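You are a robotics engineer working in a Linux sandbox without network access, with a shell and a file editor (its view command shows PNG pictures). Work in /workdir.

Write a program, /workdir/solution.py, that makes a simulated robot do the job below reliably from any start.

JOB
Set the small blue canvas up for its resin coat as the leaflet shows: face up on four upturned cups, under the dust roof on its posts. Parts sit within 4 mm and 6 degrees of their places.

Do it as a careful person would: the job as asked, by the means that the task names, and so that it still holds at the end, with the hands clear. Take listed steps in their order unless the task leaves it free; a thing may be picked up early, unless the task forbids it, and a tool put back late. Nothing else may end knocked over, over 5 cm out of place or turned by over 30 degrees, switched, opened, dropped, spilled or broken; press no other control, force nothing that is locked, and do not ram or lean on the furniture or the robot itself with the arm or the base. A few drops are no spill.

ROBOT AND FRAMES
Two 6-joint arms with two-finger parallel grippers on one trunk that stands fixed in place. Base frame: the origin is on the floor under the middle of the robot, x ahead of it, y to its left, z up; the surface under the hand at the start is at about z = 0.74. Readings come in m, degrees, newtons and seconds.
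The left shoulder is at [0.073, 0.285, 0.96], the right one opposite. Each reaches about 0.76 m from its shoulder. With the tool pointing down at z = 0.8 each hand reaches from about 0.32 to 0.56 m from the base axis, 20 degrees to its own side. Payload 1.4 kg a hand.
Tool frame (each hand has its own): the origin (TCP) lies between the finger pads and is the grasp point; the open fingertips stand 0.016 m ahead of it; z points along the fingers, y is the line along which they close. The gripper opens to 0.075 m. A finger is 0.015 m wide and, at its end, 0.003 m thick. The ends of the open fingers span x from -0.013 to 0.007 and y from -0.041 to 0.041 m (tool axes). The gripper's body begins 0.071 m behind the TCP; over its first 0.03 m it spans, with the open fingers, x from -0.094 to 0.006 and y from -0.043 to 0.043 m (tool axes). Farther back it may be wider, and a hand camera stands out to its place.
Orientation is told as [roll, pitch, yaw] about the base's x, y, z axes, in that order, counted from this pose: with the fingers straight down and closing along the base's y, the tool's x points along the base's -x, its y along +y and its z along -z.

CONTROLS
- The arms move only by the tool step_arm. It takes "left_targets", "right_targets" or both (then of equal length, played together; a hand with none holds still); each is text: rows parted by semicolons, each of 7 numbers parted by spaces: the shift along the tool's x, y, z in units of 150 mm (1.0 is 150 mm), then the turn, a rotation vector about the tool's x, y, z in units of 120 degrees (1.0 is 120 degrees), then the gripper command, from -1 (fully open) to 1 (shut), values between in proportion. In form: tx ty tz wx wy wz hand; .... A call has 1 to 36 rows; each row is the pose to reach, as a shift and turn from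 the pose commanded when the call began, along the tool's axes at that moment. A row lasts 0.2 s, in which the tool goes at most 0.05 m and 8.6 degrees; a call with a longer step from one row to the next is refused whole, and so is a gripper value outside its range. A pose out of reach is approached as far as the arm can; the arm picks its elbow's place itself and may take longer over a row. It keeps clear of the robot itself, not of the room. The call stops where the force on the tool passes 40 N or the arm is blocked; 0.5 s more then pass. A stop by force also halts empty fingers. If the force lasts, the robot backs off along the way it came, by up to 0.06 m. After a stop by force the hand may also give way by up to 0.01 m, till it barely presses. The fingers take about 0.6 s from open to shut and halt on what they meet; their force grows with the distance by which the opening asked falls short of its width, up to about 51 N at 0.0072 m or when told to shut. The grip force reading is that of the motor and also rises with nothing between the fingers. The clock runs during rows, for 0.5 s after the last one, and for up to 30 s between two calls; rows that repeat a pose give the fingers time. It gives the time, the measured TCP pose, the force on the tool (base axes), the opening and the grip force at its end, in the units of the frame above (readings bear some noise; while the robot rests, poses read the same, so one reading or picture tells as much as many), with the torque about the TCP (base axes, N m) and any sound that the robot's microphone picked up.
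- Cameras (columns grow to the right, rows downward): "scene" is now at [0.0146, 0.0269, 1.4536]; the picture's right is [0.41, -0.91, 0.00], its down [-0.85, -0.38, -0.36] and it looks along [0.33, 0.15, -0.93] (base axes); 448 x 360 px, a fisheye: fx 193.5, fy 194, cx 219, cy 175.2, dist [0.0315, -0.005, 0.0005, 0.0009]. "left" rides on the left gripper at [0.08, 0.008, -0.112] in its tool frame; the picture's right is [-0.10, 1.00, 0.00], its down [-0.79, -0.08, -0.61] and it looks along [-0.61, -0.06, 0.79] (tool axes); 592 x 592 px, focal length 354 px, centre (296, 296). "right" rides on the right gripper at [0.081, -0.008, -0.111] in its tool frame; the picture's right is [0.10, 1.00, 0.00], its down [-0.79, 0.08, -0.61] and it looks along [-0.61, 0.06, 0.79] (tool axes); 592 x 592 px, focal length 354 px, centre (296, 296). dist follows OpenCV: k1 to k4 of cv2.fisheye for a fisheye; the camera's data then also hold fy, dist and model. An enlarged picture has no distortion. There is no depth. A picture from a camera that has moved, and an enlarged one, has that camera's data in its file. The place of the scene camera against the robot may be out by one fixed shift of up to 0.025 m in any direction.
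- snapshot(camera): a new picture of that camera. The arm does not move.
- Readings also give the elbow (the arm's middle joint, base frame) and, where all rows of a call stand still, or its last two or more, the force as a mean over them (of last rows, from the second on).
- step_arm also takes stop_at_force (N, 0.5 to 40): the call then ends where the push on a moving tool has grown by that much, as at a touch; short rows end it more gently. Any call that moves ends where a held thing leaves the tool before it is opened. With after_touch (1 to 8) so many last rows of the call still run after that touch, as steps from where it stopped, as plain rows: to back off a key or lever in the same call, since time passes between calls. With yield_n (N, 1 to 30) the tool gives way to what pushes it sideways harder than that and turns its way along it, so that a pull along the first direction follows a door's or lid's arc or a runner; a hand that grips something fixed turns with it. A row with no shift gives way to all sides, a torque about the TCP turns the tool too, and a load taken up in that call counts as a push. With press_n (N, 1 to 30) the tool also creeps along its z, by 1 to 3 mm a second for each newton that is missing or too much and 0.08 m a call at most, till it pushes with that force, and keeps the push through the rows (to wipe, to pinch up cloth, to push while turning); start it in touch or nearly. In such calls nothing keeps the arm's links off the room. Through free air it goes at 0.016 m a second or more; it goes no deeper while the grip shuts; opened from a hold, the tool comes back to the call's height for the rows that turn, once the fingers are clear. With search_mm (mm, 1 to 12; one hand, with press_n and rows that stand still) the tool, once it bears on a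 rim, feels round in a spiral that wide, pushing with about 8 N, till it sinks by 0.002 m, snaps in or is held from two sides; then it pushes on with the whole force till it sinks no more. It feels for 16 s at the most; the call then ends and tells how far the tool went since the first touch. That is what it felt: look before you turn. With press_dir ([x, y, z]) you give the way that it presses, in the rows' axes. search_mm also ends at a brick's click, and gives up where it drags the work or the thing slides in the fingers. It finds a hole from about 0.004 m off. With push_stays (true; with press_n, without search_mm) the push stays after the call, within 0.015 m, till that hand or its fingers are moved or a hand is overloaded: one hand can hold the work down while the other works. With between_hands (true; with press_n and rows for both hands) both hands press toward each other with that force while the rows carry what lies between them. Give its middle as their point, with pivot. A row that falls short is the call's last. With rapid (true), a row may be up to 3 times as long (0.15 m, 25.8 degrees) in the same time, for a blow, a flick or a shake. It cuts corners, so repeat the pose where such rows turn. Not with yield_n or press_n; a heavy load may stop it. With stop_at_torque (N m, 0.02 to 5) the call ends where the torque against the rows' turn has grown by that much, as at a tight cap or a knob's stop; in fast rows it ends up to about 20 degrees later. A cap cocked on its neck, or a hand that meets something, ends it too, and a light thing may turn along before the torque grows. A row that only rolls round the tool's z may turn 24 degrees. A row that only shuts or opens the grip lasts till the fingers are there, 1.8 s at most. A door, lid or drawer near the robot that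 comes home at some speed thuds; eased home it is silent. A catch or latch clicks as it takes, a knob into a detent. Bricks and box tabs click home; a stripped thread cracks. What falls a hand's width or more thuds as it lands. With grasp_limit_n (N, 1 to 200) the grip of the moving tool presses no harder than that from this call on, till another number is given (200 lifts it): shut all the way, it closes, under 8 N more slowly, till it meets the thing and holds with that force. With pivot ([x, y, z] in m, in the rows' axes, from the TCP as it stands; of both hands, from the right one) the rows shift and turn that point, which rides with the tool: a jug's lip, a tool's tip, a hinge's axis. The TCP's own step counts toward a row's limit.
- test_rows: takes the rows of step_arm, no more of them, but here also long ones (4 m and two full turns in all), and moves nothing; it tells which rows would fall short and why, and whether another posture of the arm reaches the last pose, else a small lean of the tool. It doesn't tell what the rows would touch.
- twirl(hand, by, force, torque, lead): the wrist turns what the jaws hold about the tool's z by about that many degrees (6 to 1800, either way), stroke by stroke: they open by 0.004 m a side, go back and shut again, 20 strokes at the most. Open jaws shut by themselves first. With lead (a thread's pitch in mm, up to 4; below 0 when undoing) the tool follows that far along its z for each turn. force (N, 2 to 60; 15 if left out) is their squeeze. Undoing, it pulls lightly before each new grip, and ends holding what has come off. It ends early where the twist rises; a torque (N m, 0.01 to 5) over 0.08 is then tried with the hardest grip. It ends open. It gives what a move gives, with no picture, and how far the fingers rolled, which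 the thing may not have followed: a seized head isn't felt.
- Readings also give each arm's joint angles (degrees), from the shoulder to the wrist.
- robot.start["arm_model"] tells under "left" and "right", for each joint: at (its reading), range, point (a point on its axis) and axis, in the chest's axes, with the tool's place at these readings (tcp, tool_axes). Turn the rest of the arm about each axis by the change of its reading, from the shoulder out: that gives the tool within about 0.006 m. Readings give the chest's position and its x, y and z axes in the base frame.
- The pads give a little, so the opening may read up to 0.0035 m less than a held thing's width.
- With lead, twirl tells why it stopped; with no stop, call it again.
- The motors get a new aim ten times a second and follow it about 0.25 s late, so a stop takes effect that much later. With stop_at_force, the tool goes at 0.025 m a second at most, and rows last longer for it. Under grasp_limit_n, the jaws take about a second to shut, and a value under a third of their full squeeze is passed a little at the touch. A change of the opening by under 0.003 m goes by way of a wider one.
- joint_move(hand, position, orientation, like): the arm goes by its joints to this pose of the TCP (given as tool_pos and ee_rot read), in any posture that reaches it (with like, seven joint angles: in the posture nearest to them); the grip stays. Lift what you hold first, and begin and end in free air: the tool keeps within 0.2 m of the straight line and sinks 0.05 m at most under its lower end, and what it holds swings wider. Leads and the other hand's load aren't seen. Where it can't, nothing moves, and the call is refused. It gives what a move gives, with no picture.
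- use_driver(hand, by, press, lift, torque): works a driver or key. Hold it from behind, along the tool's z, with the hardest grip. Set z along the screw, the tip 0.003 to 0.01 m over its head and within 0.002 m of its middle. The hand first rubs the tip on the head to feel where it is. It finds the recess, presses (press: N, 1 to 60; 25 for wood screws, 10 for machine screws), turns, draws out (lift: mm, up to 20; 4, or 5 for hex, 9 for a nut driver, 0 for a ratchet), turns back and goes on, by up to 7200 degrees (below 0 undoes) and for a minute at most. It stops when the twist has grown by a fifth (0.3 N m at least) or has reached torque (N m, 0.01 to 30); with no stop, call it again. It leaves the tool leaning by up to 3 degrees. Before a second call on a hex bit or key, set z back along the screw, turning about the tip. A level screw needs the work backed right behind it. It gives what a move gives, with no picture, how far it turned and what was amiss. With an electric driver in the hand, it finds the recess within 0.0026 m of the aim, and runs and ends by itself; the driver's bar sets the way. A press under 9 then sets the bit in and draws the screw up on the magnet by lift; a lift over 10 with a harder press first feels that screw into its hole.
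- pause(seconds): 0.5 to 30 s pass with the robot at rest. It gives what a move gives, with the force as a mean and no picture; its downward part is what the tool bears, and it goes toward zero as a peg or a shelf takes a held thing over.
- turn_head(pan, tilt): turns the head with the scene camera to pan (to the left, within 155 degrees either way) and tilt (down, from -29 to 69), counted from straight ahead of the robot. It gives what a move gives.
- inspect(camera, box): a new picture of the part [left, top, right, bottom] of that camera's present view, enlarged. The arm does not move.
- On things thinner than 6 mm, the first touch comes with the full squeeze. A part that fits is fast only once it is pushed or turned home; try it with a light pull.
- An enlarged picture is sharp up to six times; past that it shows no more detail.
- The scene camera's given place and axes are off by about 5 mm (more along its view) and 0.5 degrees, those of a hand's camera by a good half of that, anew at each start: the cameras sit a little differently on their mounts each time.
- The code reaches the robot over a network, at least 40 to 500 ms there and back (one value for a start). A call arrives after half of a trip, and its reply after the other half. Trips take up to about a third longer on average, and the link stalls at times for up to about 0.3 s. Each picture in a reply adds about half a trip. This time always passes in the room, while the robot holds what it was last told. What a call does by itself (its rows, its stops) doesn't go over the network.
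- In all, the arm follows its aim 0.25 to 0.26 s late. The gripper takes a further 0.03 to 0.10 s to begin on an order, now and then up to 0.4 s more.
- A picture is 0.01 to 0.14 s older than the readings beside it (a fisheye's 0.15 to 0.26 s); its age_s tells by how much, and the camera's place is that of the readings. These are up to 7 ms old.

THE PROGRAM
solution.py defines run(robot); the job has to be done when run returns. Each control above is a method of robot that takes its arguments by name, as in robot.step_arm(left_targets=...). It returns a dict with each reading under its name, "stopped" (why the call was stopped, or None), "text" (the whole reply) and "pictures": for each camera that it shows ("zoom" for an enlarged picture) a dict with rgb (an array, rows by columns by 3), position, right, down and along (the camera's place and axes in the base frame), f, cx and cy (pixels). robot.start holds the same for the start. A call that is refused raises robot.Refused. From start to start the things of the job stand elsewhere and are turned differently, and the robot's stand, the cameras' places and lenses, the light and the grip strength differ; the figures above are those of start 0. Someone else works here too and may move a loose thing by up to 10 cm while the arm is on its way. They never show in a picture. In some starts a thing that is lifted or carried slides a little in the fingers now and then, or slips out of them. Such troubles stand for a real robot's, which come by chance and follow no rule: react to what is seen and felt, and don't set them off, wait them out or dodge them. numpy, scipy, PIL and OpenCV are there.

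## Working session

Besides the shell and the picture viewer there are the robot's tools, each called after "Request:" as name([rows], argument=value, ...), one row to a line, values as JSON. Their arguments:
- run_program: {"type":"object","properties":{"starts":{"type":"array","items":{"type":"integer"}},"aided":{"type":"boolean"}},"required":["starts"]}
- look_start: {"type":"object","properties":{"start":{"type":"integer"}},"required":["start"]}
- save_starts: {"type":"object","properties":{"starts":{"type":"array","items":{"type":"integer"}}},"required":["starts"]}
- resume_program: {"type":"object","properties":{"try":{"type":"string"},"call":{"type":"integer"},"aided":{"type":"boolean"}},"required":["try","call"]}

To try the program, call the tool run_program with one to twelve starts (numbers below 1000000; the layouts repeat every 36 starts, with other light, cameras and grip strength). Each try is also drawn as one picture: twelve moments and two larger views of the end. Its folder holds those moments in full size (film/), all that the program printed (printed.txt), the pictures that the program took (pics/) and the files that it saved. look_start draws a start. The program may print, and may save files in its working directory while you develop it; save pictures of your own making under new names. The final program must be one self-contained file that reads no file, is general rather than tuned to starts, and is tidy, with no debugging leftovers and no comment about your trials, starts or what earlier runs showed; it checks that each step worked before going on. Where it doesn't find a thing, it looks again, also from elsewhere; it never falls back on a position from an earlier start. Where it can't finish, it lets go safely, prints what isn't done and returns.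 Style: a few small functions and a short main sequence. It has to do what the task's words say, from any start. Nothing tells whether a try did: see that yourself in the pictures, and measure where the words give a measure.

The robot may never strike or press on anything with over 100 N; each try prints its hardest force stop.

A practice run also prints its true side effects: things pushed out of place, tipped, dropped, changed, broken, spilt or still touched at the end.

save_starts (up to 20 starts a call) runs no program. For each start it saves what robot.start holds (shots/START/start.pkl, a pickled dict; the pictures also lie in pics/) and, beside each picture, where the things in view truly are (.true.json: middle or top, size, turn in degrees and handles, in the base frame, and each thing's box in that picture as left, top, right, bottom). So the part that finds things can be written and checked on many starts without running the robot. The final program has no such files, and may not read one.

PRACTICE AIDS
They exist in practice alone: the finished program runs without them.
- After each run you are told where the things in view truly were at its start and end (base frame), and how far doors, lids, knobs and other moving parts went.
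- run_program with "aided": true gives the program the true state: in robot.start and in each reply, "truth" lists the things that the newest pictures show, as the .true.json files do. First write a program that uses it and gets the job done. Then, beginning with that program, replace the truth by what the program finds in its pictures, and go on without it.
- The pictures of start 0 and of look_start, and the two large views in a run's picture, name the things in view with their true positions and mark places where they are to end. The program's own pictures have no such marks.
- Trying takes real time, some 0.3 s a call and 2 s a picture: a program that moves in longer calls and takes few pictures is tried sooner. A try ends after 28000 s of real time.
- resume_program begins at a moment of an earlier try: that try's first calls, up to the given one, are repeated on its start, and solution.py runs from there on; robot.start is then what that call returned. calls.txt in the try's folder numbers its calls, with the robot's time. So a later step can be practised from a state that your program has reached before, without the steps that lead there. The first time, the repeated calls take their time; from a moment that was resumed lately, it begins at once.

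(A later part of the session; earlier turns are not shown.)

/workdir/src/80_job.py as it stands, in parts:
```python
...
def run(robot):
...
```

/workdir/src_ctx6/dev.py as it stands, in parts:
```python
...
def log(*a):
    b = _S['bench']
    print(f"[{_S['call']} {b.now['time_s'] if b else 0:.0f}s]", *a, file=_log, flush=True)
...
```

```bash
cd /workdir && awk -F'[][ ]' '$2>=199 && $2<=206' runs/037_start45/log.txt | cut -c1-190;  awk -F'[][ ]' '$2>=249 && $2<=270' runs/037_start45/log.txt | cut -c1-170; grep -h "post" runs/037_start45/log.txt | awk -F'[][ ]' '$2>=191 && $2<=199' | cut -c1-170
```

```text
[199 499s]  hover/travel r n18 [484.4 165.9 876.6] lag [ 0.6 -0.9  8.2] q [48 59 49 27 -3 -4] w 10.3 g 59.5 F [-0.3, -1.0, 0.0]
[200 502s]  step/glide r n11 [482.8 166.3 865.9] lag [-1.  -0.5 -2.5] q [48 60 48 29 -3 -4] w 10.3 g 59.2 F [1.2, 0.9, -0.6]
[201 502s]   fit120 feel/register tray sh 0.50 n 10 [410.8  65.6 740.6] yaw 92.0 lean 0.0 d [1.6 0.5 0.6] T [416, 64, 753] -88.0 0 E [1.6 0.5 0.6]
[201 502s] TROUBLE the tray is not where it was
[203 508s]  withdraw/glide r n12 [481.2 168.4 897.6] lag [-2.6  1.6 -5.8] q [48 61 40 36 -3 -4] w 10.3 g 59.2 F [8.6, 9.3, 0.6]
[203 508s] == post [487.  174.4 820.1] yaw 50.5 lean 0.6 -> [490.2 173.3 744. ] yaw 50.2 lean 0.0
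[204 511s]  hover/travel r n5 [482.7 168.2 869.4] lag [-1.1  1.4  1. ] q [48 60 47 28 -3 -4] w 10.3 g 59.0 F [1.2, 1.3, 0.9]
[205 514s]  step/glide r n11 [483.1 166.3 865.3] lag [-0.7 -0.5 -3.1] q [48 60 48 28 -3 -4] w 10.3 g 58.8 F [-3.8, -4.0, -0.7]
[206 514s]   fit121 feel/register tray sh 0.00 n 0 [409.3  65.1 740. ] yaw 92.2 lean 0.0 d [0. 0. 0.] T [416, 64, 753] -88.0 0 E [0. 0. 0.]
[206 514s] TROUBLE the tray is not where it was
[249 613s]   fit131 relocate/refit tray sh 0.99 n 366 [409.3  65.1 740. ] yaw 92.2 lean 0.0 d [0. 0. 0.] T [416, 64, 753] -88.0 0 E [0. 0. 0.]
[249 613s] == post [ 102.4 -510.5  939.4] yaw -66.9 lean 35.4 -> [490.2 173.3 744. ] yaw 50.2 lean 0.0
[250 625s]  hover/travel r n29 [485.7 160.9 871.5] lag [ 1.9 -5.9  3.1] q [47 60 48 29 -3 -4] w 10.3 g 59.2 F [-9.5, -9.8, -1.0]
[251 628s]  step/glide r n11 [484.3 167.2 867.3] lag [ 0.5  0.4 -1.1] q [48 61 47 29 -3 -4] w 10.3 g 59.3 F [-4.3, -5.4, -0.1]
[252 628s]   fit132 feel/register tray sh 0.55 n 11 [408.9  66.7 740.4] yaw 92.2 lean 0.1 d [-0.4  1.5  0.4] T [416, 64, 753] -88.0 0 E [-0.4  1.5  0.4]
[252 628s]   fit133 feel/find_held post sh 0.93 n 87 [487.1 168.1 789.8] yaw 50.2 lean 2.4 d [-3.9 -3.7  0.4] T [495, 167, 849] -32.0 1 E [0.6 1.8 0.7]
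[253 628s]   fit134 feel/register tray sh 0.45 n 9 [409.4  65.  740. ] yaw 92.2 lean 0.0 d [ 0.1 -0.1  0. ] T [416, 64, 753] -88.0 0 E [ 0.1 -0.1  0. ]
[253 628s]   fit135 hover/feel post sh 0.90 n 72 [487.7 168.8 788.6] yaw 50.2 lean 2.3 d [ 0.6  0.6 -1.1] T [495, 167, 849] -32.0 1 E [ 1.   2.3 -0.4]
[253 628s]   fit136 hover/feel post sh 0.93 n 87 [486.6 167.5 789.9] yaw 50.2 lean 3.2 d [-1.1 -1.3  1.3] T [495, 167, 849] -32.0 1 E [0.6 1.8 0.8]
[254 635s]  align/glide r n21 [484.1 166.4 846. ] lag [-0.9 -1.5 -4.7] q [48 59 57 18 -3 -4] w 10.3 g 58.9 F [-2.2, -2.4, -0.5]
[255 635s]   fit137 feel/register tray sh 0.00 n 0 [409.3  65.1 740. ] yaw 92.2 lean 0.0 d [0. 0. 0.] T [416, 64, 753] -88.0 0 E [0. 0. 0.]
[255 635s] TROUBLE the tray is not where it was
[257 642s]  withdraw/glide r n12 [484.  167.7 882.5] lag [-0.9 -0.2 -3.2] q [48 57 51 25 -3 -4] w 10.3 g 59.1 F [2.1, 3.2, 0.3]
[257 642s] == post [488.4 172.2 805.8] yaw 50.6 lean 0.4 -> [490.2 173.3 744. ] yaw 50.2 lean 0.0
[258 645s]  hover/travel r n8 [484.8 171.2 873.5] lag [ 1.2 -0.2  5.9] q [ 52  67  33  39 -27 -30] w 10.3 g 58.7 F [-5.4, -8.5, -1.2]
[259 648s]  step/glide r n11 [483.1 171.2 862.6] lag [-0.5 -0.2 -5. ] q [ 53  69  32  40 -28 -30] w 10.3 g 59.1 F [3.8, 3.9, -0.7]
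[260 648s]   fit138 feel/register tray sh 0.88 n 61 [409.9  65.9 741.3] yaw 91.9 lean 0.3 d [0.7 0.8 1.3] T [416, 64, 753] -88.0 0 E [0.7 0.7 1.3]
[260 648s]   fit139 feel/find_held post sh 0.97 n 89 [488.1 172.4 783.9] yaw 20.6 lean 0.5 d [-5.9 -1.6  0.1] T [494, 171, 843] -62.0 1 E [0.8 0.8 0.9]
[261 648s]   fit140 feel/register tray sh 0.75 n 48 [409.7  65.2 739.8] yaw 92.2 lean 0.0 d [ 0.4  0.1 -0.2] T [416, 64, 753] -88.0 0 E [ 0.4  0.1 -0.2]
[261 648s]   fit141 hover/feel post sh 0.94 n 75 [489.3 172.8 782.8] yaw 20.6 lean 1.0 d [ 1.7  0.6 -1.3] T [494, 171, 843] -62.0 1 E [ 1.   1.  -0.2]
[261 648s]   fit142 hover/feel post sh 0.97 n 91 [487.7 172.3 784. ] yaw 20.6 lean 0.5 d [-1.7 -0.5  1.2] T [494, 171, 843] -62.0 1 E [0.2 0.7 1. ]
[262 655s]  align/glide r n19 [485.2 171.7 854.3] lag [ 0.4 -0.1 -0.7] q [ 52  69  33  38 -28 -30] w 10.3 g 58.8 F [-2.7, -2.2, -0.6]
[263 655s]   fit143 feel/register tray sh 0.88 n 59 [408.9  65.  739.7] yaw 92.1 lean 0.1 d [-0.3 -0.1 -0.3] T [416, 64, 753] -88.0 0 E [-0.3 -0.1 -0.3]
[263 655s]   fit144 feel/find_held post sh 0.95 n 89 [491.7 174.  777.9] yaw 20.0 lean 0.3 d [-6.  -1.6  0.1] T [498, 172, 837] -63.0 2 E [0.2 0.7 0.9]
[264 655s]   fit145 feel/register tray sh 0.73 n 47 [409.5  65.2 739.9] yaw 92.2 lean 0.0 d [ 0.2  0.  -0.1] T [416, 64, 753] -88.0 0 E [ 0.2  0.  -0.1]
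[264 655s]   fit146 align/feel post sh 0.91 n 73 [492.6 174.3 777.2] yaw 20.0 lean 0.7 d [ 1.1  0.4 -0.8] T [498, 172, 837] -63.0 2 E [0.7 0.9 0.2]
[264 655s]   fit147 align/feel post sh 0.95 n 89 [491.4 173.9 778. ] yaw 20.0 lean 0.2 d [-1.2 -0.4  0.8] T [498, 172, 837] -63.0 2 E [0.  0.7 1. ]
[264 655s]    miss [1.2 0.6 5. ] [-0.1  0.2  0.2]
[265 661s]  align/glide r n18 [483.6 171.5 850.6] lag [-0.3 -0.1 -0.8] q [ 52  69  34  37 -27 -30] w 10.3 g 58.8 F [3.2, 3.9, 0.1]
[266 661s]   fit148 feel/register tray sh 0.85 n 55 [409.4  65.  740.1] yaw 92.1 lean 0.1 d [ 0.1 -0.2  0.1] T [416, 64, 753] -88.0 0 E [ 0.1 -0.2  0.1]
[266 661s]   fit149 feel/find_held post sh 0.94 n 88 [489.7 173.6 773.5] yaw 20.3 lean 0.1 d [-5.9 -1.7  0.1] T [496, 172, 832] -62.0 2 E [0.3 0.4 1.5]
[267 661s]   fit150 feel/register tray sh 0.66 n 35 [409.7  65.3 739.9] yaw 92.2 lean 0.0 d [ 0.4  0.1 -0.1] T [416, 64, 753] -88.0 0 E [ 0.4  0.1 -0.1]
[267 661s]   fit151 align/feel post sh 0.84 n 67 [489.6 173.7 773.2] yaw 20.3 lean 0.1 d [ 0.3  0.2 -0.4] T [496, 172, 832] -62.0 2 E [0.3 0.4 1.2]
[267 661s]   fit152 align/feel post sh 0.95 n 89 [489.1 173.5 773.6] yaw 20.3 lean 0.1 d [-0.5 -0.2  0.4] T [496, 172, 832] -62.0 2 E [-0.1  0.3  1.6]
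[267 661s]    miss [-1.1  0.2  0.6] [-0.1 -0.1 -0.1]
[268 664s]  step/glide r n1 [483.  171.6 850.1] lag [-1.  -0.1 -1.1] q [ 52  69  34  37 -27 -30] w 10.3 g 59.1 F [2.4, 3.1, -0.2]
[269 670s]  step/glide r n24 [485.6 172.5 842.7] lag [1.6 0.8 6.9] q [ 52  68  38  33 -28 -30] w 10.3 g 59.0 F [-6.5, -8.7, -0.2]
[270 670s]   fit153 lowered/register tray sh 0.83 n 44 [408.2  65.1 739.5] yaw 92.2 lean 0.2 d [-1.1 -0.  -0.5] T [416, 63, 753] -88.0 0 E [-1.1  0.  -0.5]
[270 670s]    foot [3.6 1.8 1. ]
[270 670s] TROUBLE a post does not enter its socket
[191 463s] == post [ 434.5 -338.2  744. ] yaw -0.0 lean 0.0 -> [490.2 173.3 744. ] yaw 92.2 lean 0.0
[193 476s]   fit118 pinch/register post sh 0.94 n 105 [ 435.1 -342.1  738.7] yaw -0.0 lean 0.8 d [ 0.6 -3.9 -5.3] T [442, -340, 804] -85.0 0 E [ 0.1 -2.5 -5.4]
[195 481s]   fit119 pinch/register post sh 1.00 n 112 [ 436.  -338.7  744.4] yaw -0.0 lean 0.2 d [ 1.5 -0.6  0.4] T [442, -340, 804] -85.0 0 E [0.6 0.2 0.4]
```

```bash
cd /workdir && python3 - <<'E'
import cv2,numpy as np
r=lambda run,n:cv2.imread(f'runs/{run}/fit{n:03d}.jpg')
import subprocess
n=int(subprocess.run("grep '^.21[0-9].*feel/register' runs/037_start42/log.txt | head -1 | sed 's/.*fit\\([0-9]*\\) .*/\\1/'",shell=True,capture_output=True,text=True).stdout)
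cv2.imwrite('pics/m.png',np.hstack([r('037_start45',136)[:400],r('037_start45',148)[:400],r('037_start42',n)[:400]]))
E
awk -F'[][ ]' '$2>=204 && $2<=231' runs/037_start42/log.txt | grep -v "register\|find_held" | cut -c1-170
```

```text
[204 423s]  hover/travel r n20 [582.8  63.6 874.7] lag [ 1.6 -1.2  6.1] q [ 40  63  40  29 -15 -16] w 10.6 g 51.4 F [-5.4, -6.0, 0.1]
[205 425s]  step/glide r n11 [581.3  65.4 869.7] lag [0.1 0.6 1.1] q [ 40  64  40  30 -16 -16] w 10.6 g 51.1 F [8.0, 5.7, 1.6]
[207 425s]   fit129 hover/feel post sh 0.94 n 75 [578.6  63.7 787. ] yaw 30.3 lean 1.3 d [ 0.3 -0.1 -0.6] T [585, 85, 846] -65.0 1 E [-2.   0.1  1. ]
[207 425s]   fit130 hover/feel post sh 0.87 n 90 [578.4  63.6 787.2] yaw 30.3 lean 1.4 d [-0.2 -0.1  0.1] T [585, 85, 846] -65.0 1 E [-2.1  0.1  1.2]
[208 431s]  align/glide r n21 [584.9  64.7 844.6] lag [-0.8 -1.4 -4.8] q [ 40  67  39  27 -16 -16] w 10.6 g 50.9 F [0.6, 0.0, 0.4]
[210 431s]   fit134 align/feel post sh 0.94 n 75 [591.   66.9 767.6] yaw 30.0 lean 0.4 d [ 0.6  0.3 -0.5] T [594, 87, 828] -65.0 0 E [ 0.5  1.2 -0.4]
[210 431s]   fit135 align/feel post sh 0.91 n 95 [591.   66.9 767.6] yaw 30.0 lean 0.4 d [ 0. -0. -0.] T [594, 87, 828] -65.0 0 E [ 0.5  1.2 -0.4]
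[210 431s]    miss [ 1.3 -1.2 -5.4] [ 0.1 -0.4  0. ]
[211 436s]  align/glide r n18 [586.4  67.7 855.9] lag [-0.6 -0.1  1.6] q [ 40  66  38  28 -16 -16] w 10.6 g 51.1 F [5.7, 5.5, 0.0]
[213 436s]   fit139 align/feel post sh 0.95 n 76 [589.8  68.9 778.4] yaw 30.1 lean 0.8 d [ 2.4  1.  -0.9] T [593, 89, 838] -65.0 0 E [-0.9  0.6  0.4]
[213 436s]   fit140 align/feel post sh 0.84 n 87 [589.1  68.6 778.9] yaw 30.1 lean 0.7 d [-0.6 -0.3  0.5] T [593, 89, 838] -65.0 0 E [-1.4  0.4  0.9]
[213 436s]    miss [-0.6  0.6  5.9] [ 0.2  0.7 -0.1]
[214 442s]  align/glide r n18 [585.9  66.4 849.3] lag [-0.5 -0.6 -1. ] q [ 40  68  37  28 -16 -16] w 10.6 g 50.8 F [-4.2, -4.4, -1.7]
[216 442s]   fit144 align/feel post sh 0.90 n 72 [589.8  68.  772.1] yaw 30.0 lean 0.3 d [ 0.9  0.5 -0.6] T [594, 89, 831] -65.0 0 E [-0.7  0.1  1.1]
[216 442s]   fit145 align/feel post sh 0.92 n 98 [589.7  67.9 772.2] yaw 30.0 lean 0.4 d [-0.1 -0.1  0.1] T [594, 89, 831] -65.0 0 E [-0.8  0.1  1.2]
[216 442s]    miss [-0.1 -0.1 -0.8] [-0.  -0.4  0. ]
[217 443s]  step/glide r n1 [585.1  67.5 842.9] lag [-0.4  1.3 -7.9] q [ 40  68  38  27 -16 -16] w 10.6 g 51.5 F [10.7, 9.3, 0.2]
[218 447s]  step/glide r n16 [583.5  66.6 841.8] lag [-1.9  0.4 -1.7] q [ 40  67  40  26 -16 -16] w 10.6 g 51.2 F [-9.2, -8.7, -1.2]
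[219 447s]    foot [-1.3 -1.  -0.9]
[219 447s] TROUBLE a post does not enter its socket
[221 453s]  withdraw/glide r n12 [584.4  64.7 873.1] lag [-2.5 -0.4 -6.3] q [ 40  67  32  34 -16 -16] w 10.6 g 50.9 F [3.6, 1.6, -1.4]
[221 453s] == post [587.7  65.5 795.5] yaw 30.1 lean 0.7 -> [589.8  68.1 744. ] yaw 30.0 lean 0.0
[222 455s]  hover/travel r n4 [582.8  65.2 856.2] lag [ -3.   -1.4 -12.4] q [ 40  66  39  29 -16 -16] w 10.6 g 51.0 F [10.5, 8.6, -1.1]
[223 458s]  step/glide r n11 [585.1  65.8 864.1] lag [-0.7 -0.8 -4.5] q [ 40  65  39  29 -16 -16] w 10.6 g 50.6 F [5.5, 4.7, 1.1]
[225 458s]   fit150 hover/feel post sh 0.96 n 77 [585.   64.7 782.8] yaw 30.2 lean 1.1 d [ 1.3  0.4 -0.5] T [589, 85, 842] -64.0 0 E [0.1 0.3 0.8]
[225 458s]   fit151 hover/feel post sh 0.81 n 84 [584.9  64.6 783. ] yaw 30.2 lean 1.0 d [-0.2 -0.1  0.1] T [589, 85, 842] -64.0 0 E [-0.1  0.2  1. ]
[226 463s]  align/glide r n19 [585.3  65.8 847.9] lag [-1.  -1.6 -7. ] q [ 40  66  40  26 -16 -16] w 10.6 g 51.6 F [0.7, 1.6, -0.4]
[228 463s]   fit155 align/feel post sh 0.94 n 75 [589.2  68.3 770.3] yaw 30.0 lean 0.2 d [ 0.9  0.5 -0.6] T [593, 88, 829] -65.0 0 E [-0.5  0.2  1.3]
[228 463s]   fit156 align/feel post sh 0.89 n 93 [589.   68.2 770.5] yaw 30.0 lean 0.2 d [-0.2 -0.1  0.2] T [593, 88, 829] -65.0 0 E [-0.7  0.1  1.5]
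[228 463s]    miss [-0.8  0.1 -2.5] [-0.1 -0.1  0.1]
[229 465s]  step/glide r n1 [584.   65.9 843.6] lag [ -1.2  -1.1 -11.5] q [ 40  66  41  25 -16 -16] w 10.6 g 51.5 F [6.3, 4.6, 0.7]
[230 469s]  step/glide r n17 [583.9  66.7 843.7] lag [-1.4 -0.3 -3.3] q [ 40  66  42  24 -16 -16] w 10.6 g 50.7 F [3.6, 3.7, 0.9]
[231 469s]    foot [-0.6 -0.3  0.2]
[231 469s] TROUBLE a post does not enter its socket
```

View /workdir/pics/m.png

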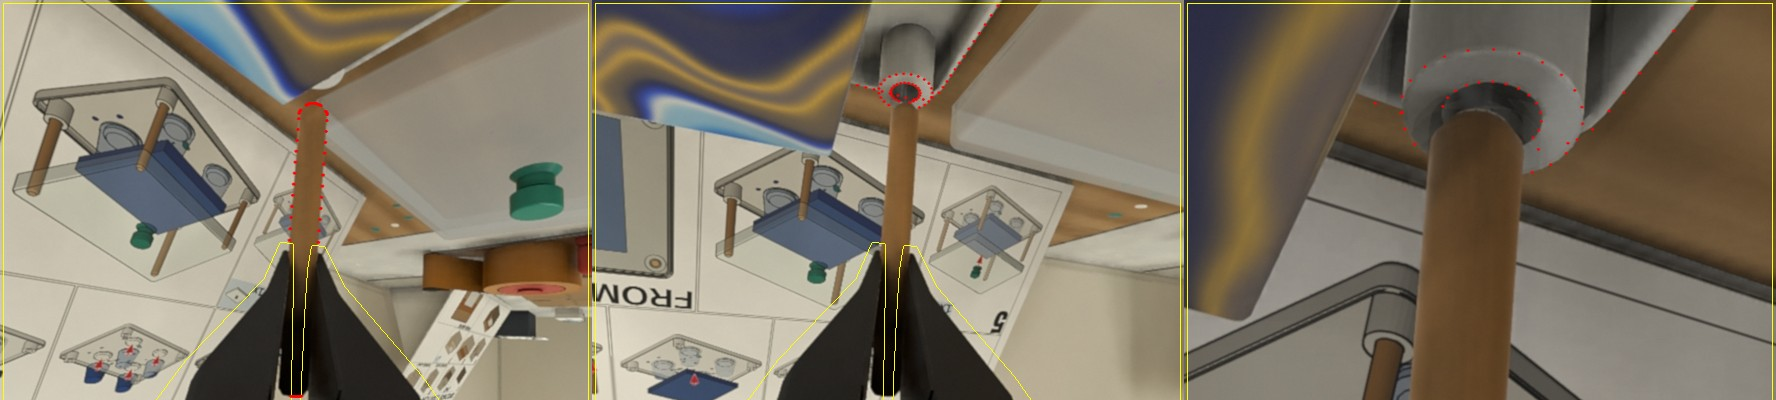

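```bash
cd /workdir && awk -F'[][ ]' '$2>=283 && $2<=324' runs/037_start40/log.txt | grep -v "refit tray" | cut -c1-160; echo; awk -F'[][ ]' '$2>=378 && $2<=419' runs/037_start40/log.txt | grep -v "refit tray" | cut -c1-160
```

```text
[283 604s]   fit214 relocate/refit post sh 0.53 n 84 [729.8 458.1 750.1] yaw -87.9 lean 92.3 d [-1.5 -7.2  2.1] T [377, -310, 804] -109.0 7 E [354.8 714.6 -56.2
[283 604s] == post [ 335.8 -309.1  744. ] yaw -0.0 lean 0.0 -> [498.6 142.  744. ] yaw 87.0 lean 0.0
[283 604s]    easiest right 7.6
[284 628s]  pinch/travel r n14 [ 289.7 -275.3  873.3] lag [0.2 0.2 1.3] q [ 27 -23 152  24 -36 -53] w 36.5 g 0.0 F [2.7, 0.0, 0.6]
[285 628s]   fit215 pinch/register post sh 0.99 n 111 [ 334.3 -314.3  742.5] yaw -0.1 lean 0.7 d [-1.5 -5.2 -1.5] T [337, -303, 804] -109.0 0 E [-2.4 -4.3 -1.5]
[285 628s] TROUBLE the right arm cannot reach there
[287 632s]  release/grip r n4 [ 289.8 -271.4  874.7] lag [-0.1  0.2  1.1] q [ 27 -23 152  24 -36 -53] w 66.5 g 0.1 F [0.8, 0.3, 0.6]
[288 636s]  withdraw/glide r n12 [ 260.9 -250.1  909.1] lag [-0.5  1.2 -0.1] q [ 39 -28 145  45 -40 -68] w 66.5 g 0.1 F [1.5, -0.3, 0.0]
[289 640s]  park/travel r n16 [ 122.2 -535.2 1001.2] lag [ 0.3 -0.  -0.6] q [-74  -3 101  73  -1   0] w 66.5 g 0.1 F [0.1, 4.0, -2.6]
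[296 640s]   fit218 relocate/refit post sh 0.96 n 107 [ 335.8 -309.1  744. ] yaw -0.0 lean 0.0 d [-0.1  0.   0. ] T [337, -303, 804] -109.0 0 E [-1.4  0.3  0. ]
[297 640s]   fit219 relocate/refit post sh 0.96 n 107 [ 335.6 -309.3  744. ] yaw -0.0 lean 0.0 d [-0.2 -0.2  0. ] T [337, -303, 804] -109.0 0 E [-1.6  0.1  0. ]
[297 640s] == post [ 335.8 -309.1  744. ] yaw -0.0 lean 0.0 -> [498.6 142.  744. ] yaw 87.0 lean 0.0
[297 640s]    easiest right 7.6
[298 654s]  pinch/travel r n14 [ 288.9 -276.3  872.2] lag [-0.5 -0.9  0.1] q [ 27 -23 153  24 -36 -53] w 36.7 g 0.1 F [3.2, 2.6, 0.4]
[299 654s]   fit220 pinch/register post sh 0.97 n 109 [ 334.2 -315.   742.1] yaw -0.1 lean 0.8 d [-1.5 -5.9 -1.9] T [337, -303, 804] -109.0 0 E [-2.4 -4.9 -2. ]
[299 654s] TROUBLE the right arm cannot reach there
[301 658s]  release/grip r n4 [ 289.1 -271.6  874.2] lag [-0.6 -0.5  0.2] q [ 27 -23 153  24 -36 -53] w 66.7 g 0.1 F [-0.2, -0.4, 0.4]
[302 662s]  withdraw/glide r n12 [ 262.6 -249.9  909.9] lag [1.4 0.9 0.2] q [ 38 -28 145  44 -40 -67] w 66.7 g 0.1 F [1.8, 3.7, 1.2]
[303 666s]  park/travel r n16 [ 121.7 -535.1 1001. ] lag [-0.3  0.1 -0.9] q [-75  -3 101  73  -1   0] w 66.7 g 0.1 F [-0.5, 2.7, -2.3]
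[310 666s]   fit223 relocate/refit post sh 0.95 n 106 [ 335.7 -309.   744. ] yaw -0.0 lean 0.0 d [-0.1  0.1  0. ] T [337, -303, 804] -109.0 0 E [-1.5  0.4 -0. ]
[311 666s]   fit224 relocate/refit post sh 0.97 n 109 [ 335.6 -309.3  744. ] yaw -0.0 lean 0.0 d [-0.2 -0.2  0. ] T [337, -303, 804] -109.0 0 E [-1.6  0.1 -0. ]
[311 666s]   fit225 attempt/update post sh 0.60 n 75 [732.2 464.6 747. ] yaw -89.8 lean 89.4 d [-0.8  4.5  0. ] T [427, -314, 804] -78.0 7 E [305.3 725.  -56.4]
[312 666s]   fit226 relocate/refit post sh 0.64 n 79 [733.  460.1 747. ] yaw -90.5 lean 89.4 d [0. 0. 0.] T [427, -314, 804] -78.0 7 E [305.2 720.5 -56.4]
[313 666s]   fit227 relocate/refit post sh 0.60 n 74 [733.1 460.1 747. ] yaw -90.6 lean 89.4 d [0.1 0.1 0. ] T [427, -314, 804] -78.0 7 E [305.2 720.5 -56.4]
[314 666s]   fit228 relocate/refit post sh 0.33 n 53 [ 417.9 -545.2  744. ] yaw 0.0 lean 0.0 d [ 3.1 -2.   0. ] T [427, -314, 804] -78.0 7 E [  -9.3 -224.8    0
[315 666s]   fit229 relocate/refit post sh 0.41 n 65 [ 327.6 -545.9  744. ] yaw 0.0 lean 0.0 d [ 9.1 17.8  0. ] T [377, -310, 804] -109.0 7 E [ -49.6 -229.6    
[316 666s]   fit230 relocate/refit post sh 0.56 n 89 [ 185.6 -325.2  750.8] yaw 5.9 lean 92.8 d [ 1.2 -0.6  2.8] T [212, -318, 746] 101.0 90 E [33.   5.3  1.9]
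[317 666s]   fit231 relocate/refit post sh 0.42 n 68 [ 490.  -688.6  750.3] yaw 101.8 lean 92.2 d [-3.4  0.   2.3] T [427, -314, 804] -78.0 7 E [  50.5 -309.5  
[317 666s] == post [ 335.6 -309.3  744. ] yaw -0.0 lean 0.0 -> [498.6 142.  744. ] yaw 87.0 lean 0.0
[317 666s]    easiest right 7.6
[318 690s]  pinch/travel r n14 [ 287.8 -276.   872.4] lag [-1.5 -0.3  0.4] q [ 27 -23 152  24 -36 -54] w 36.5 g 0.0 F [2.4, 0.3, 1.4]
[319 690s]   fit232 pinch/register post sh 0.99 n 111 [ 334.9 -314.7  743. ] yaw -0.1 lean 0.7 d [-0.7 -5.4 -1. ] T [337, -303, 804] -109.0 0 E [-1.9 -4.7 -1. ]
[320 695s]  pinch/glide r n14 [ 312.  -292.3  843.4] lag [-0.1 -0.1 -0.3] q [ 19 -15 157   6 -33 -44] w 36.5 g 0.2 F [-0.6, -1.1, -1.6]
[321 695s]   fit233 pinch/register post sh 1.00 n 112 [ 334.1 -310.5  743.4] yaw -0.1 lean 0.4 d [-1.5 -1.3 -0.6] T [337, -303, 804] -109.0 0 E [-2.8 -1.  -0.6]
[322 700s]  pinch/glide r n18 [ 328.5 -305.   821.8] lag [-0.8 -0.3 -0.7] q [ 13  -6 158  -7 -31 -38] w 36.5 g 0.0 F [0.6, 0.2, -0.1]
[323 702s]  take/grip r n8 [ 328.5 -305.   821.8] lag [-0.8 -0.3 -0.7] q [ 13  -6 158  -7 -31 -38] w 10.5 g 53.2 F [0.5, 0.1, 0.0]
[324 707s]  step/glide r n18 [ 330.2 -303.8  867.3] lag [ 0.9  0.9 -0.3] q [ 14 -16 151  10 -31 -39] w 10.5 g 52.5 F [1.7, 1.2, 0.2]

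[378 829s]  withdraw/glide r n12 [456.8 134.2 847.1] lag [ -2.1  -0.8 -10.1] q [ 54  54  61  27 -28 -34] w 35.7 g 0.1 F [3.2, 5.3, -1.1]
[379 836s]  park/travel r n27 [ 120.4 -531.1  997.5] lag [-1.6  4.1 -4.4] q [-75  -1 100  75  -1   0] w 35.7 g 0.1 F [0.6, -0.2, -1.4]
[386 836s]   fit284 relocate/refit post sh 0.95 n 106 [498.4 141.  744. ] yaw 44.8 lean 0.0 d [-0.4 -0.1  0. ] T [499, 148, 804] -65.0 0 E [-0.7  0.  -0. ]
[387 836s]   fit285 relocate/refit post sh 0.95 n 106 [498.6 141.  744. ] yaw 44.8 lean 0.0 d [-0.3 -0.1  0. ] T [499, 148, 804] -65.0 0 E [-0.6  0.  -0. ]
[387 836s]   fit286 attempt/update post sh 0.61 n 77 [732.4 464.4 747. ] yaw -89.8 lean 89.4 d [-0.7  4.4  0. ] T [499, 148, 804] -65.0 0 E [233.4 263.5 -56.4]
[388 836s]   fit287 relocate/refit post sh 0.62 n 77 [733.  460.3 747. ] yaw -90.5 lean 89.4 d [-0.1  0.3  0. ] T [499, 148, 804] -65.0 0 E [233.3 259.4 -56.4]
[389 836s]   fit288 relocate/refit post sh 0.63 n 78 [733. 460. 747.] yaw -90.5 lean 89.4 d [-0.2 -0.   0. ] T [499, 148, 804] -65.0 0 E [233.3 259.1 -56.4]
[390 836s]   fit289 relocate/refit post sh 0.29 n 46 [ 417.5 -544.7  744. ] yaw 0.0 lean 0.0 d [ 2.9 -1.7  0. ] T [378, -311, 804] -109.0 7 E [  39.4 -226.7   -
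[391 836s]   fit290 relocate/refit post sh 0.31 n 50 [ 327.8 -546.8  744. ] yaw 0.0 lean 0.0 d [ 9.2 17.3  0. ] T [378, -311, 804] -109.0 7 E [ -50.4 -228.7   -
[392 836s]   fit291 relocate/refit post sh 0.56 n 89 [ 186.1 -326.   748.9] yaw 6.8 lean 90.6 d [ 0.8 -3.6  0.9] T [212, -318, 746] 101.0 90 E [33.5  6.1  2.3]
[393 836s]   fit292 relocate/refit post sh 0.64 n 81 [732.9 460.1 746.9] yaw -90.8 lean 89.3 d [ 1.4 -5.1 -1.1] T [499, 148, 804] -65.0 0 E [233.  259.2 -56.4]
[393 836s] == post [ 361.2 -622.   746.7] yaw 99.2 lean 89.0 -> [329.1 150.5 744. ] yaw 86.8 lean 0.0
[393 836s]    easiest right 24.4
[394 882s]  pinch/travel r n12 [ 336.3 -465.9  799.9] lag [ 1.  -1.7  2.7] q [-15  14 144  -6 -41 -55] w 35.7 g 0.0 F [1.6, 1.2, 1.1]
[395 882s]   fit293 pinch/register post sh 0.50 n 80 [ 342.2 -628.6  752.4] yaw 97.5 lean 89.5 d [-19.   -6.6   5.7] T [378, -311, 804] -109.0 7 E [ -43.8 -251.
[395 882s] TROUBLE the post is not where it was
[397 887s]  release/grip r n4 [ 336.4 -465.   799.8] lag [ 1.1 -0.8  2.6] q [-15  14 144  -6 -41 -55] w 65.4 g 0.0 F [0.0, 0.2, 1.9]
[398 890s]  withdraw/glide r n12 [ 329.6 -427.2  829. ] lag [ 0.6 -0.1 -1.1] q [ -7   6 142  12 -44 -65] w 65.4 g 0.1 F [3.4, 0.2, -1.6]
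[399 894s]  park/travel r n12 [ 122.  -535.6  996.6] lag [ 0.  -0.4 -5.2] q [-75  -2 101  73   0   0] w 65.4 g 0.2 F [0.2, 2.3, -3.7]
[406 894s]   fit296 relocate/refit post sh 0.57 n 91 [ 361.1 -622.1  746.7] yaw 99.4 lean 89.0 d [-0.1 -0.1  0. ] T [378, -311, 804] -109.0 7 E [ -27.  -244.8  
[407 894s]   fit297 relocate/refit post sh 0.56 n 89 [ 361.4 -622.1  746.7] yaw 99.6 lean 89.0 d [ 0.2 -0.1  0. ] T [378, -311, 804] -109.0 7 E [ -26.8 -244.9  
[408 894s]   fit298 relocate/refit post sh 0.35 n 56 [ 329.  -525.1  744. ] yaw -0.0 lean 0.0 d [ 1.3 -0.1  0. ] T [378, -311, 804] -109.0 7 E [ -49.1 -207.    
[409 894s]   fit299 relocate/refit post sh 0.39 n 62 [ 325.3 -542.6  744. ] yaw 0.0 lean 0.0 d [2.7 0.1 0. ] T [378, -311, 804] -109.0 7 E [ -52.9 -224.5   -0. 
[410 894s]   fit300 relocate/refit post sh 0.56 n 90 [ 186.  -326.   748.9] yaw 6.8 lean 90.6 d [ 0.9 -3.7  0.9] T [212, -318, 746] 101.0 90 E [33.5  6.1  2.3]
[411 894s]   fit301 relocate/refit post sh 0.57 n 92 [ 361.5 -622.   746.6] yaw 99.5 lean 89.0 d [11.8  4.  -1.4] T [378, -311, 804] -109.0 7 E [ -26.6 -244.8  
[411 894s]   fit302 attempt/update post sh 0.60 n 77 [732.2 464.7 747. ] yaw -89.7 lean 89.4 d [-0.8  4.7  0. ] T [499, 148, 804] -65.0 0 E [233.3 263.7 -56.4]
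[412 894s]   fit303 relocate/refit post sh 0.60 n 74 [733.1 460.1 747. ] yaw -90.6 lean 89.4 d [0.1 0.1 0. ] T [499, 148, 804] -65.0 0 E [233.3 259.2 -56.4]
[413 894s]   fit304 relocate/refit post sh 0.64 n 79 [733.  460.1 747. ] yaw -90.5 lean 89.4 d [-0.  0.  0.] T [499, 148, 804] -65.0 0 E [233.3 259.1 -56.4]
[414 894s]   fit305 relocate/refit post sh 0.39 n 63 [ 329.1 -525.   744. ] yaw -0.0 lean 0.0 d [1.4 0.  0. ] T [378, -311, 804] -109.0 7 E [ -49.  -206.9   -0.
[415 894s]   fit306 relocate/refit post sh 0.38 n 60 [ 325.3 -542.6  744. ] yaw 0.0 lean 0.0 d [2.7 0.  0. ] T [378, -311, 804] -109.0 7 E [ -52.9 -224.5   -0. 
[416 894s]   fit307 relocate/refit post sh 0.56 n 89 [ 186.1 -326.3  748.8] yaw 6.9 lean 90.4 d [ 0.9 -4.   0.8] T [212, -318, 746] 101.0 90 E [33.4  6.   2.3]
[417 894s]   fit308 relocate/refit post sh 0.65 n 81 [732.8 460.  747.1] yaw -90.6 lean 89.5 d [ 1.5 -5.  -0.9] T [499, 148, 804] -65.0 0 E [233.  259.1 -56.4]
[417 894s] == post [ 361.1 -622.1  746.7] yaw 99.4 lean 89.0 -> [329.1 150.5 744. ] yaw 86.8 lean 0.0
[418 921s] TROUBLE the right arm stopped: out of reach
[418 921s]  scout/travel r n19 [ 197.8 -490.4  998.1] lag [0. 0. 0.] q [-55  10  91  87   0 -10] w 74.5 g 0.0 F [-2.1, 4.2, -3.1]
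```

```bash
cd /workdir && awk -F'[][ ]' '$2>=227 && $2<=256' runs/037_start40/log.txt | grep -v "refit tray" | cut -c1-175; grep -n "post" runs/037_start40/log.txt | grep "update" | head -3 | cut -c1-170; sed -n '418p' runs/037_start40/calls.txt | cut -c1-300
```

```text
[227 473s]   fit162 relocate/refit cup sh 0.94 n 29 [353.8  -3.8 744. ] yaw 86.7 lean 0.0 d [0.7 0.7 0. ] T [354, 3, 766] 155.0 0 E [-0.1  0.7  0.5]
[227 473s] == canvas [ 425.9 -200.   775. ] yaw 85.5 lean 0.0 -> [405.9  42.5 789. ] yaw 86.7 lean 0.0
[227 473s]    easiest left 16.5
[227 473s]    way -95 26 slant 30
[228 498s]  pick_by_edge/travel l n25 [ 409.7 -116.1  837.1] lag [1.1 3.5 1.5] q [-38  46 112 -39 -22  62] w 75.0 g 0.1 F [0.9, 1.2, 2.2]
[229 498s]   fit163 pick_by_edge/refit canvas sh 0.93 n 199 [ 425.9 -199.9  775. ] yaw 85.6 lean 0.0 d [0.  0.1 0. ] T [427, -193, 784] -94.0 0 E [-1.   0.6  0. ]
[230 503s]  pick_by_edge/glide l n16 [ 409.5 -120.2  813.9] lag [ 0.9 -0.6  3.2] q [-38  51 111 -43 -22  62] w 75.0 g 0.0 F [-0.9, -0.3, 1.5]
[231 507s]  pick_by_edge/glide l n17 [ 422.1 -145.9  794.1] lag [-0.3  0.7 -0.2] q [-40  57 102 -40 -21  63] w 75.0 g 0.1 F [-0.3, -0.4, 0.2]
[232 513s]  pick_by_edge/glide l n24 [ 422.9 -148.8  834.7] lag [ 0.3 -2.1  3.1] q [-40  51 103 -36 -21  64] w 15.0 g 14.8 F [-0.7, -0.2, -0.6]
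[233 515s]  take/grip l n8 [ 422.8 -148.9  834.9] lag [ 0.2 -2.2  3.3] q [-40  51 103 -36 -21  64] w 14.9 g 15.3 F [1.8, -0.8, -1.5]
[234 520s]  step/glide l n18 [ 419.8 -142.9  856.8] lag [ -2.8   3.8 -19.8] q [-40  45 103 -26 -19  63] w 14.9 g 16.2 F [2.7, -2.4, -2.5]
[234 520s]    lay -93 10
[235 524s]  hover/travel l n10 [404.5 114.9 855.4] lag [ 1.  -1.6 -4.3] q [ -3  43 138 -67 -58  65] w 14.9 g 16.2 F [1.0, -0.3, -1.3]
[236 527s]  step/glide l n11 [402.6 116.7 853.9] lag [-0.9  0.2 -5.9] q [ -3  43 138 -68 -59  65] w 14.9 g 15.9 F [-0.5, -0.5, -1.9]
[237 527s]   fit164 feel/register tray sh 0.88 n 99 [408.4  42.  738.6] yaw 87.2 lean 0.1 d [ 2.5 -0.5 -1.4] T [408, 48, 753] -93.0 0 E [ 2.5 -0.5 -1.4]
[238 527s]   fit165 feel/from_head tray sh 0.96 n 206 [408.1  41.5 740. ] yaw 87.0 lean 0.0 d [ 2.2 -1.   0. ] T [408, 48, 753] -93.0 0 E [ 2.2 -1.   0. ]
[238 527s]   fit166 feel/find_held canvas sh 0.76 n 169 [403.1  43.1 831.9] yaw -94.9 lean 11.2 d [ 0.1 -8.2 -2.2] T [406, 47, 841] -95.0 11 E [-0.6 -0.2 -0.3]
[238 527s]   fit167 feel/find_held canvas sh 0.19 n 34 [427.5 108.6 844. ] yaw -39.6 lean 10.4 d [-31.9  29.6   5.3] T [406, 47, 841] -95.0 11 E [23.8 65.4 11.9]
[238 527s]   fit168 feel/find_held canvas sh 0.15 n 27 [452.   98.5 842.4] yaw -34.7 lean 10.4 d [ 3.4 31.8  5.8] T [406, 47, 841] -95.0 11 E [48.2 55.3 10.3]
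[238 527s]   fit169 feel/find_held canvas sh 0.23 n 48 [453.   76.1 838.1] yaw -64.8 lean 10.6 d [18.1 18.5  3.1] T [406, 47, 841] -95.0 11 E [49.2 32.9  6. ]
[238 527s]   fit170 feel/find_held canvas sh 0.52 n 117 [402.3  36.4 830.8] yaw -94.8 lean 11.0 d [-17.1 -15.9  -3.4] T [406, 47, 841] -95.0 11 E [-1.3 -6.8 -1.4]
[238 527s]   fit171 feel/find_held canvas sh 0.76 n 169 [403.1  43.1 831.9] yaw -94.9 lean 11.3 d [ 0.1 -8.2 -2.2] T [406, 47, 841] -95.0 11 E [-0.6 -0.2 -0.3]
[238 527s]   fit172 feel/find_held canvas sh 0.53 n 118 [401.6  37.7 832.5] yaw -95.4 lean 10.2 d [ 14.8 -16.5  -2.3] T [406, 47, 841] -95.0 11 E [-2.  -5.4  0.3]
[238 527s]   fit173 feel/find_held canvas sh 0.17 n 39 [389.   37.3 831. ] yaw -95.3 lean 10.9 d [ 16.9 -24.1  -5.2] T [406, 47, 841] -95.0 11 E [-14.9  -6.   -1.1]
[238 527s]   fit174 feel/find_held canvas sh 0.24 n 49 [391.5  71.4 838.1] yaw -143.9 lean 9.8 d [31.8 -0.5 -0.2] T [406, 47, 841] -95.0 11 E [-12.4  28.3   5.9]
[238 527s]   fit175 feel/find_held canvas sh 0.23 n 49 [387.6  61.3 836.6] yaw -150.8 lean 10.0 d [ 37.2 -24.   -4.2] T [406, 47, 841] -95.0 11 E [-16.2  18.2   4.4]
[239 535s]  align/glide l n22 [399.9 124.4 835.9] lag [-2.  -0.4 -5.9] q [ -1  50 138 -79 -59  67] w 14.9 g 16.2 F [0.2, 0.1, -2.0]
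[240 535s]   fit176 feel/register tray sh 0.71 n 83 [405.8  41.6 740. ] yaw 86.8 lean 0.1 d [-0.1 -0.9 -0. ] T [408, 48, 753] -93.0 0 E [-0.1 -1.  -0. ]
[241 535s]   fit177 feel/from_head tray sh 0.95 n 270 [407.9  41.4 740. ] yaw 87.0 lean 0.0 d [ 1.9 -1.2  0. ] T [408, 48, 753] -93.0 0 E [ 1.9 -1.2  0. ]
[241 535s]   fit178 feel/find_held canvas sh 0.74 n 165 [405.6  50.5 814. ] yaw -93.2 lean 9.9 d [ 1.  -8.7 -2. ] T [408, 55, 823] -93.0 10 E [-0.3 -0.6 -0.2]
[241 535s]   fit179 feel/find_held canvas sh 0.25 n 46 [449.5 106.5 825.2] yaw -36.2 lean 9.6 d [-10.7  18.3   3. ] T [408, 55, 823] -93.0 10 E [43.3 55.5 11. ]
[241 535s]   fit180 feel/find_held canvas sh 0.24 n 49 [404.5  79.9 819.8] yaw -45.5 lean 9.0 d [-45.3   4.2  -0.1] T [408, 55, 823] -93.0 10 E [-1.7 29.   5.7]
[241 535s]   fit181 feel/find_held canvas sh 0.24 n 53 [416.4  53.7 814.8] yaw -89.1 lean 9.8 d [-19.9 -12.6  -3.2] T [408, 55, 823] -93.0 10 E [10.4  2.7  0.6]
[241 535s]   fit182 feel/find_held canvas sh 0.48 n 109 [405.4  43.5 812.3] yaw -92.7 lean 10.3 d [-15.6 -17.1  -4.4] T [408, 55, 823] -93.0 10 E [-0.6 -7.6 -1.9]
[241 535s]   fit183 feel/find_held canvas sh 0.74 n 165 [405.6  50.5 814. ] yaw -93.2 lean 9.9 d [ 1.  -8.7 -2. ] T [408, 55, 823] -93.0 10 E [-0.3 -0.6 -0.2]
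[241 535s]   fit184 feel/find_held canvas sh 0.51 n 115 [405.   44.2 813.3] yaw -93.2 lean 9.7 d [ 16.6 -17.7  -2.7] T [408, 55, 823] -93.0 10 E [-0.9 -6.9 -0.8]
[241 535s]   fit185 feel/find_held canvas sh 0.17 n 35 [395.5  89.2 821. ] yaw -134.9 lean 9.1 d [22.1 20.6  4.3] T [408, 55, 823] -93.0 10 E [-10.6  38.2   6.9]
[241 535s]   fit186 feel/find_held canvas sh 0.20 n 42 [403.2  77.9 819.2] yaw -144.2 lean 9.4 d [42.5 -1.1  1. ] T [408, 55, 823] -93.0 10 E [-2.9 26.9  5. ]
[241 535s]   fit187 feel/find_held canvas sh 0.21 n 39 [347.2  80.6 817.5] yaw 177.0 lean 9.6 d [ -3.9 -11.6  -2.5] T [408, 55, 823] -93.0 10 E [-59.   29.6   3.4]
[241 535s]    miss [-0.7  0.1 -0. ] [ 0.2  0.1 -0. ]
[242 541s]  lay/glide l n12 [401.1 125.9 823.1] lag [-1.9  0.3 -6.8] q [ -1  54 136 -81 -59  67] w 14.9 g 16.5 F [1.1, 0.4, -1.8]
[243 548s]  lay/glide l n30 [399.2 122.2 814.4] lag [-1.3 -0.2 -1.9] q [ -2  56 136 -82 -59  67] w 74.6 g 0.1 F [-1.6, 0.5, 0.2]
[244 551s]  lay/glide l n13 [383.8 151.  819.6] lag [-0.8 -1.  -1.1] q [  3  54 140 -82 -64  64] w 74.6 g 0.1 F [-0.7, -0.4, 0.5]
[245 558s]  park/travel l n23 [ 115.   555.9 1001. ] lag [ 2.5 -0.  -6. ] q [ 75  -1 101  73  -1   0] w 74.6 g 0.0 F [0.2, -1.6, -3.2]
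[249 558s]   fit188 attempt/update tray sh 0.98 n 362 [407.9  41.4 740. ] yaw 87.0 lean 0.0 d [ 2.  -1.1  0. ] T [408, 48, 753] -93.0 0 E [ 2.  -1.1  0. ]
[251 558s]   fit191 attempt/update canvas sh 0.70 n 168 [407.4  48.9 789. ] yaw 87.9 lean 0.0 d [-0.5  7.4  0. ] T [408, 56, 798] -92.0 0 E [-0.5 -0.6  0. ]
[252 558s]   fit192 relocate/refit canvas sh 0.71 n 171 [407.8  49.4 789. ] yaw 88.1 lean 0.0 d [-0.1  7.9  0. ] T [408, 56, 798] -92.0 0 E [-0.1 -0.1  0. ]
[253 558s]   fit193 relocate/refit canvas sh 0.71 n 170 [407.7  49.2 789. ] yaw 88.0 lean 0.0 d [-0.2  7.8  0. ] T [408, 56, 798] -92.0 0 E [-0.2 -0.2  0. ]
[253 558s]   fit194 attempt/update post sh 0.60 n 75 [732.2 464.7 747. ] yaw -89.8 lean 89.4 d [-0.5  4.6  0. ] T [377, -310, 804] -109.0 7 E [355.5 721.3 -56.4]
[254 558s]   fit195 relocate/refit post sh 0.64 n 79 [733.1 460.1 747. ] yaw -90.6 lean 89.4 d [0.3 0.  0. ] T [377, -310, 804] -109.0 7 E [355.5 716.7 -56.4]
[255 558s]   fit196 relocate/refit post sh 0.61 n 76 [733.  460.4 747. ] yaw -90.5 lean 89.4 d [0.2 0.3 0. ] T [377, -310, 804] -109.0 7 E [355.5 716.9 -56.4]
[256 558s]   fit197 relocate/refit post sh 0.28 n 45 [ 417.6 -544.7  744. ] yaw 0.0 lean 0.0 d [ 2.6 -1.4  0. ] T [377, -310, 804] -109.0 7 E [  40.7 -228.2    0. ]
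94:[89 202s]   fit50 attempt/update post sh 0.66 n 74 [ 347.8 -321.5  744. ] yaw 0.0 lean 0.0 d [6.2 2.4 0. ] T [337, -303, 804] -109.0 0 E [ 10.9 -11.    0. ]
101:[95 202s]   fit57 attempt/update post sh 0.46 n 52 [ 386.5 -326.1  744. ] yaw -0.0 lean 0.0 d [ 0.3 -3.2  0. ] T [377, -310, 804] -109.0 7 E [ 9.7 -8.6  0. ]
108:[101 202s]   fit64 attempt/update post sh 0.83 n 93 [ 429.4 -325.   744. ] yaw 0.0 lean 0.0 d [-0.2 -3.   0. ] T [377, -310, 804] -109.0 7 E [52.6 -7.5 -0. ]
418 921.1 s step_arm
```

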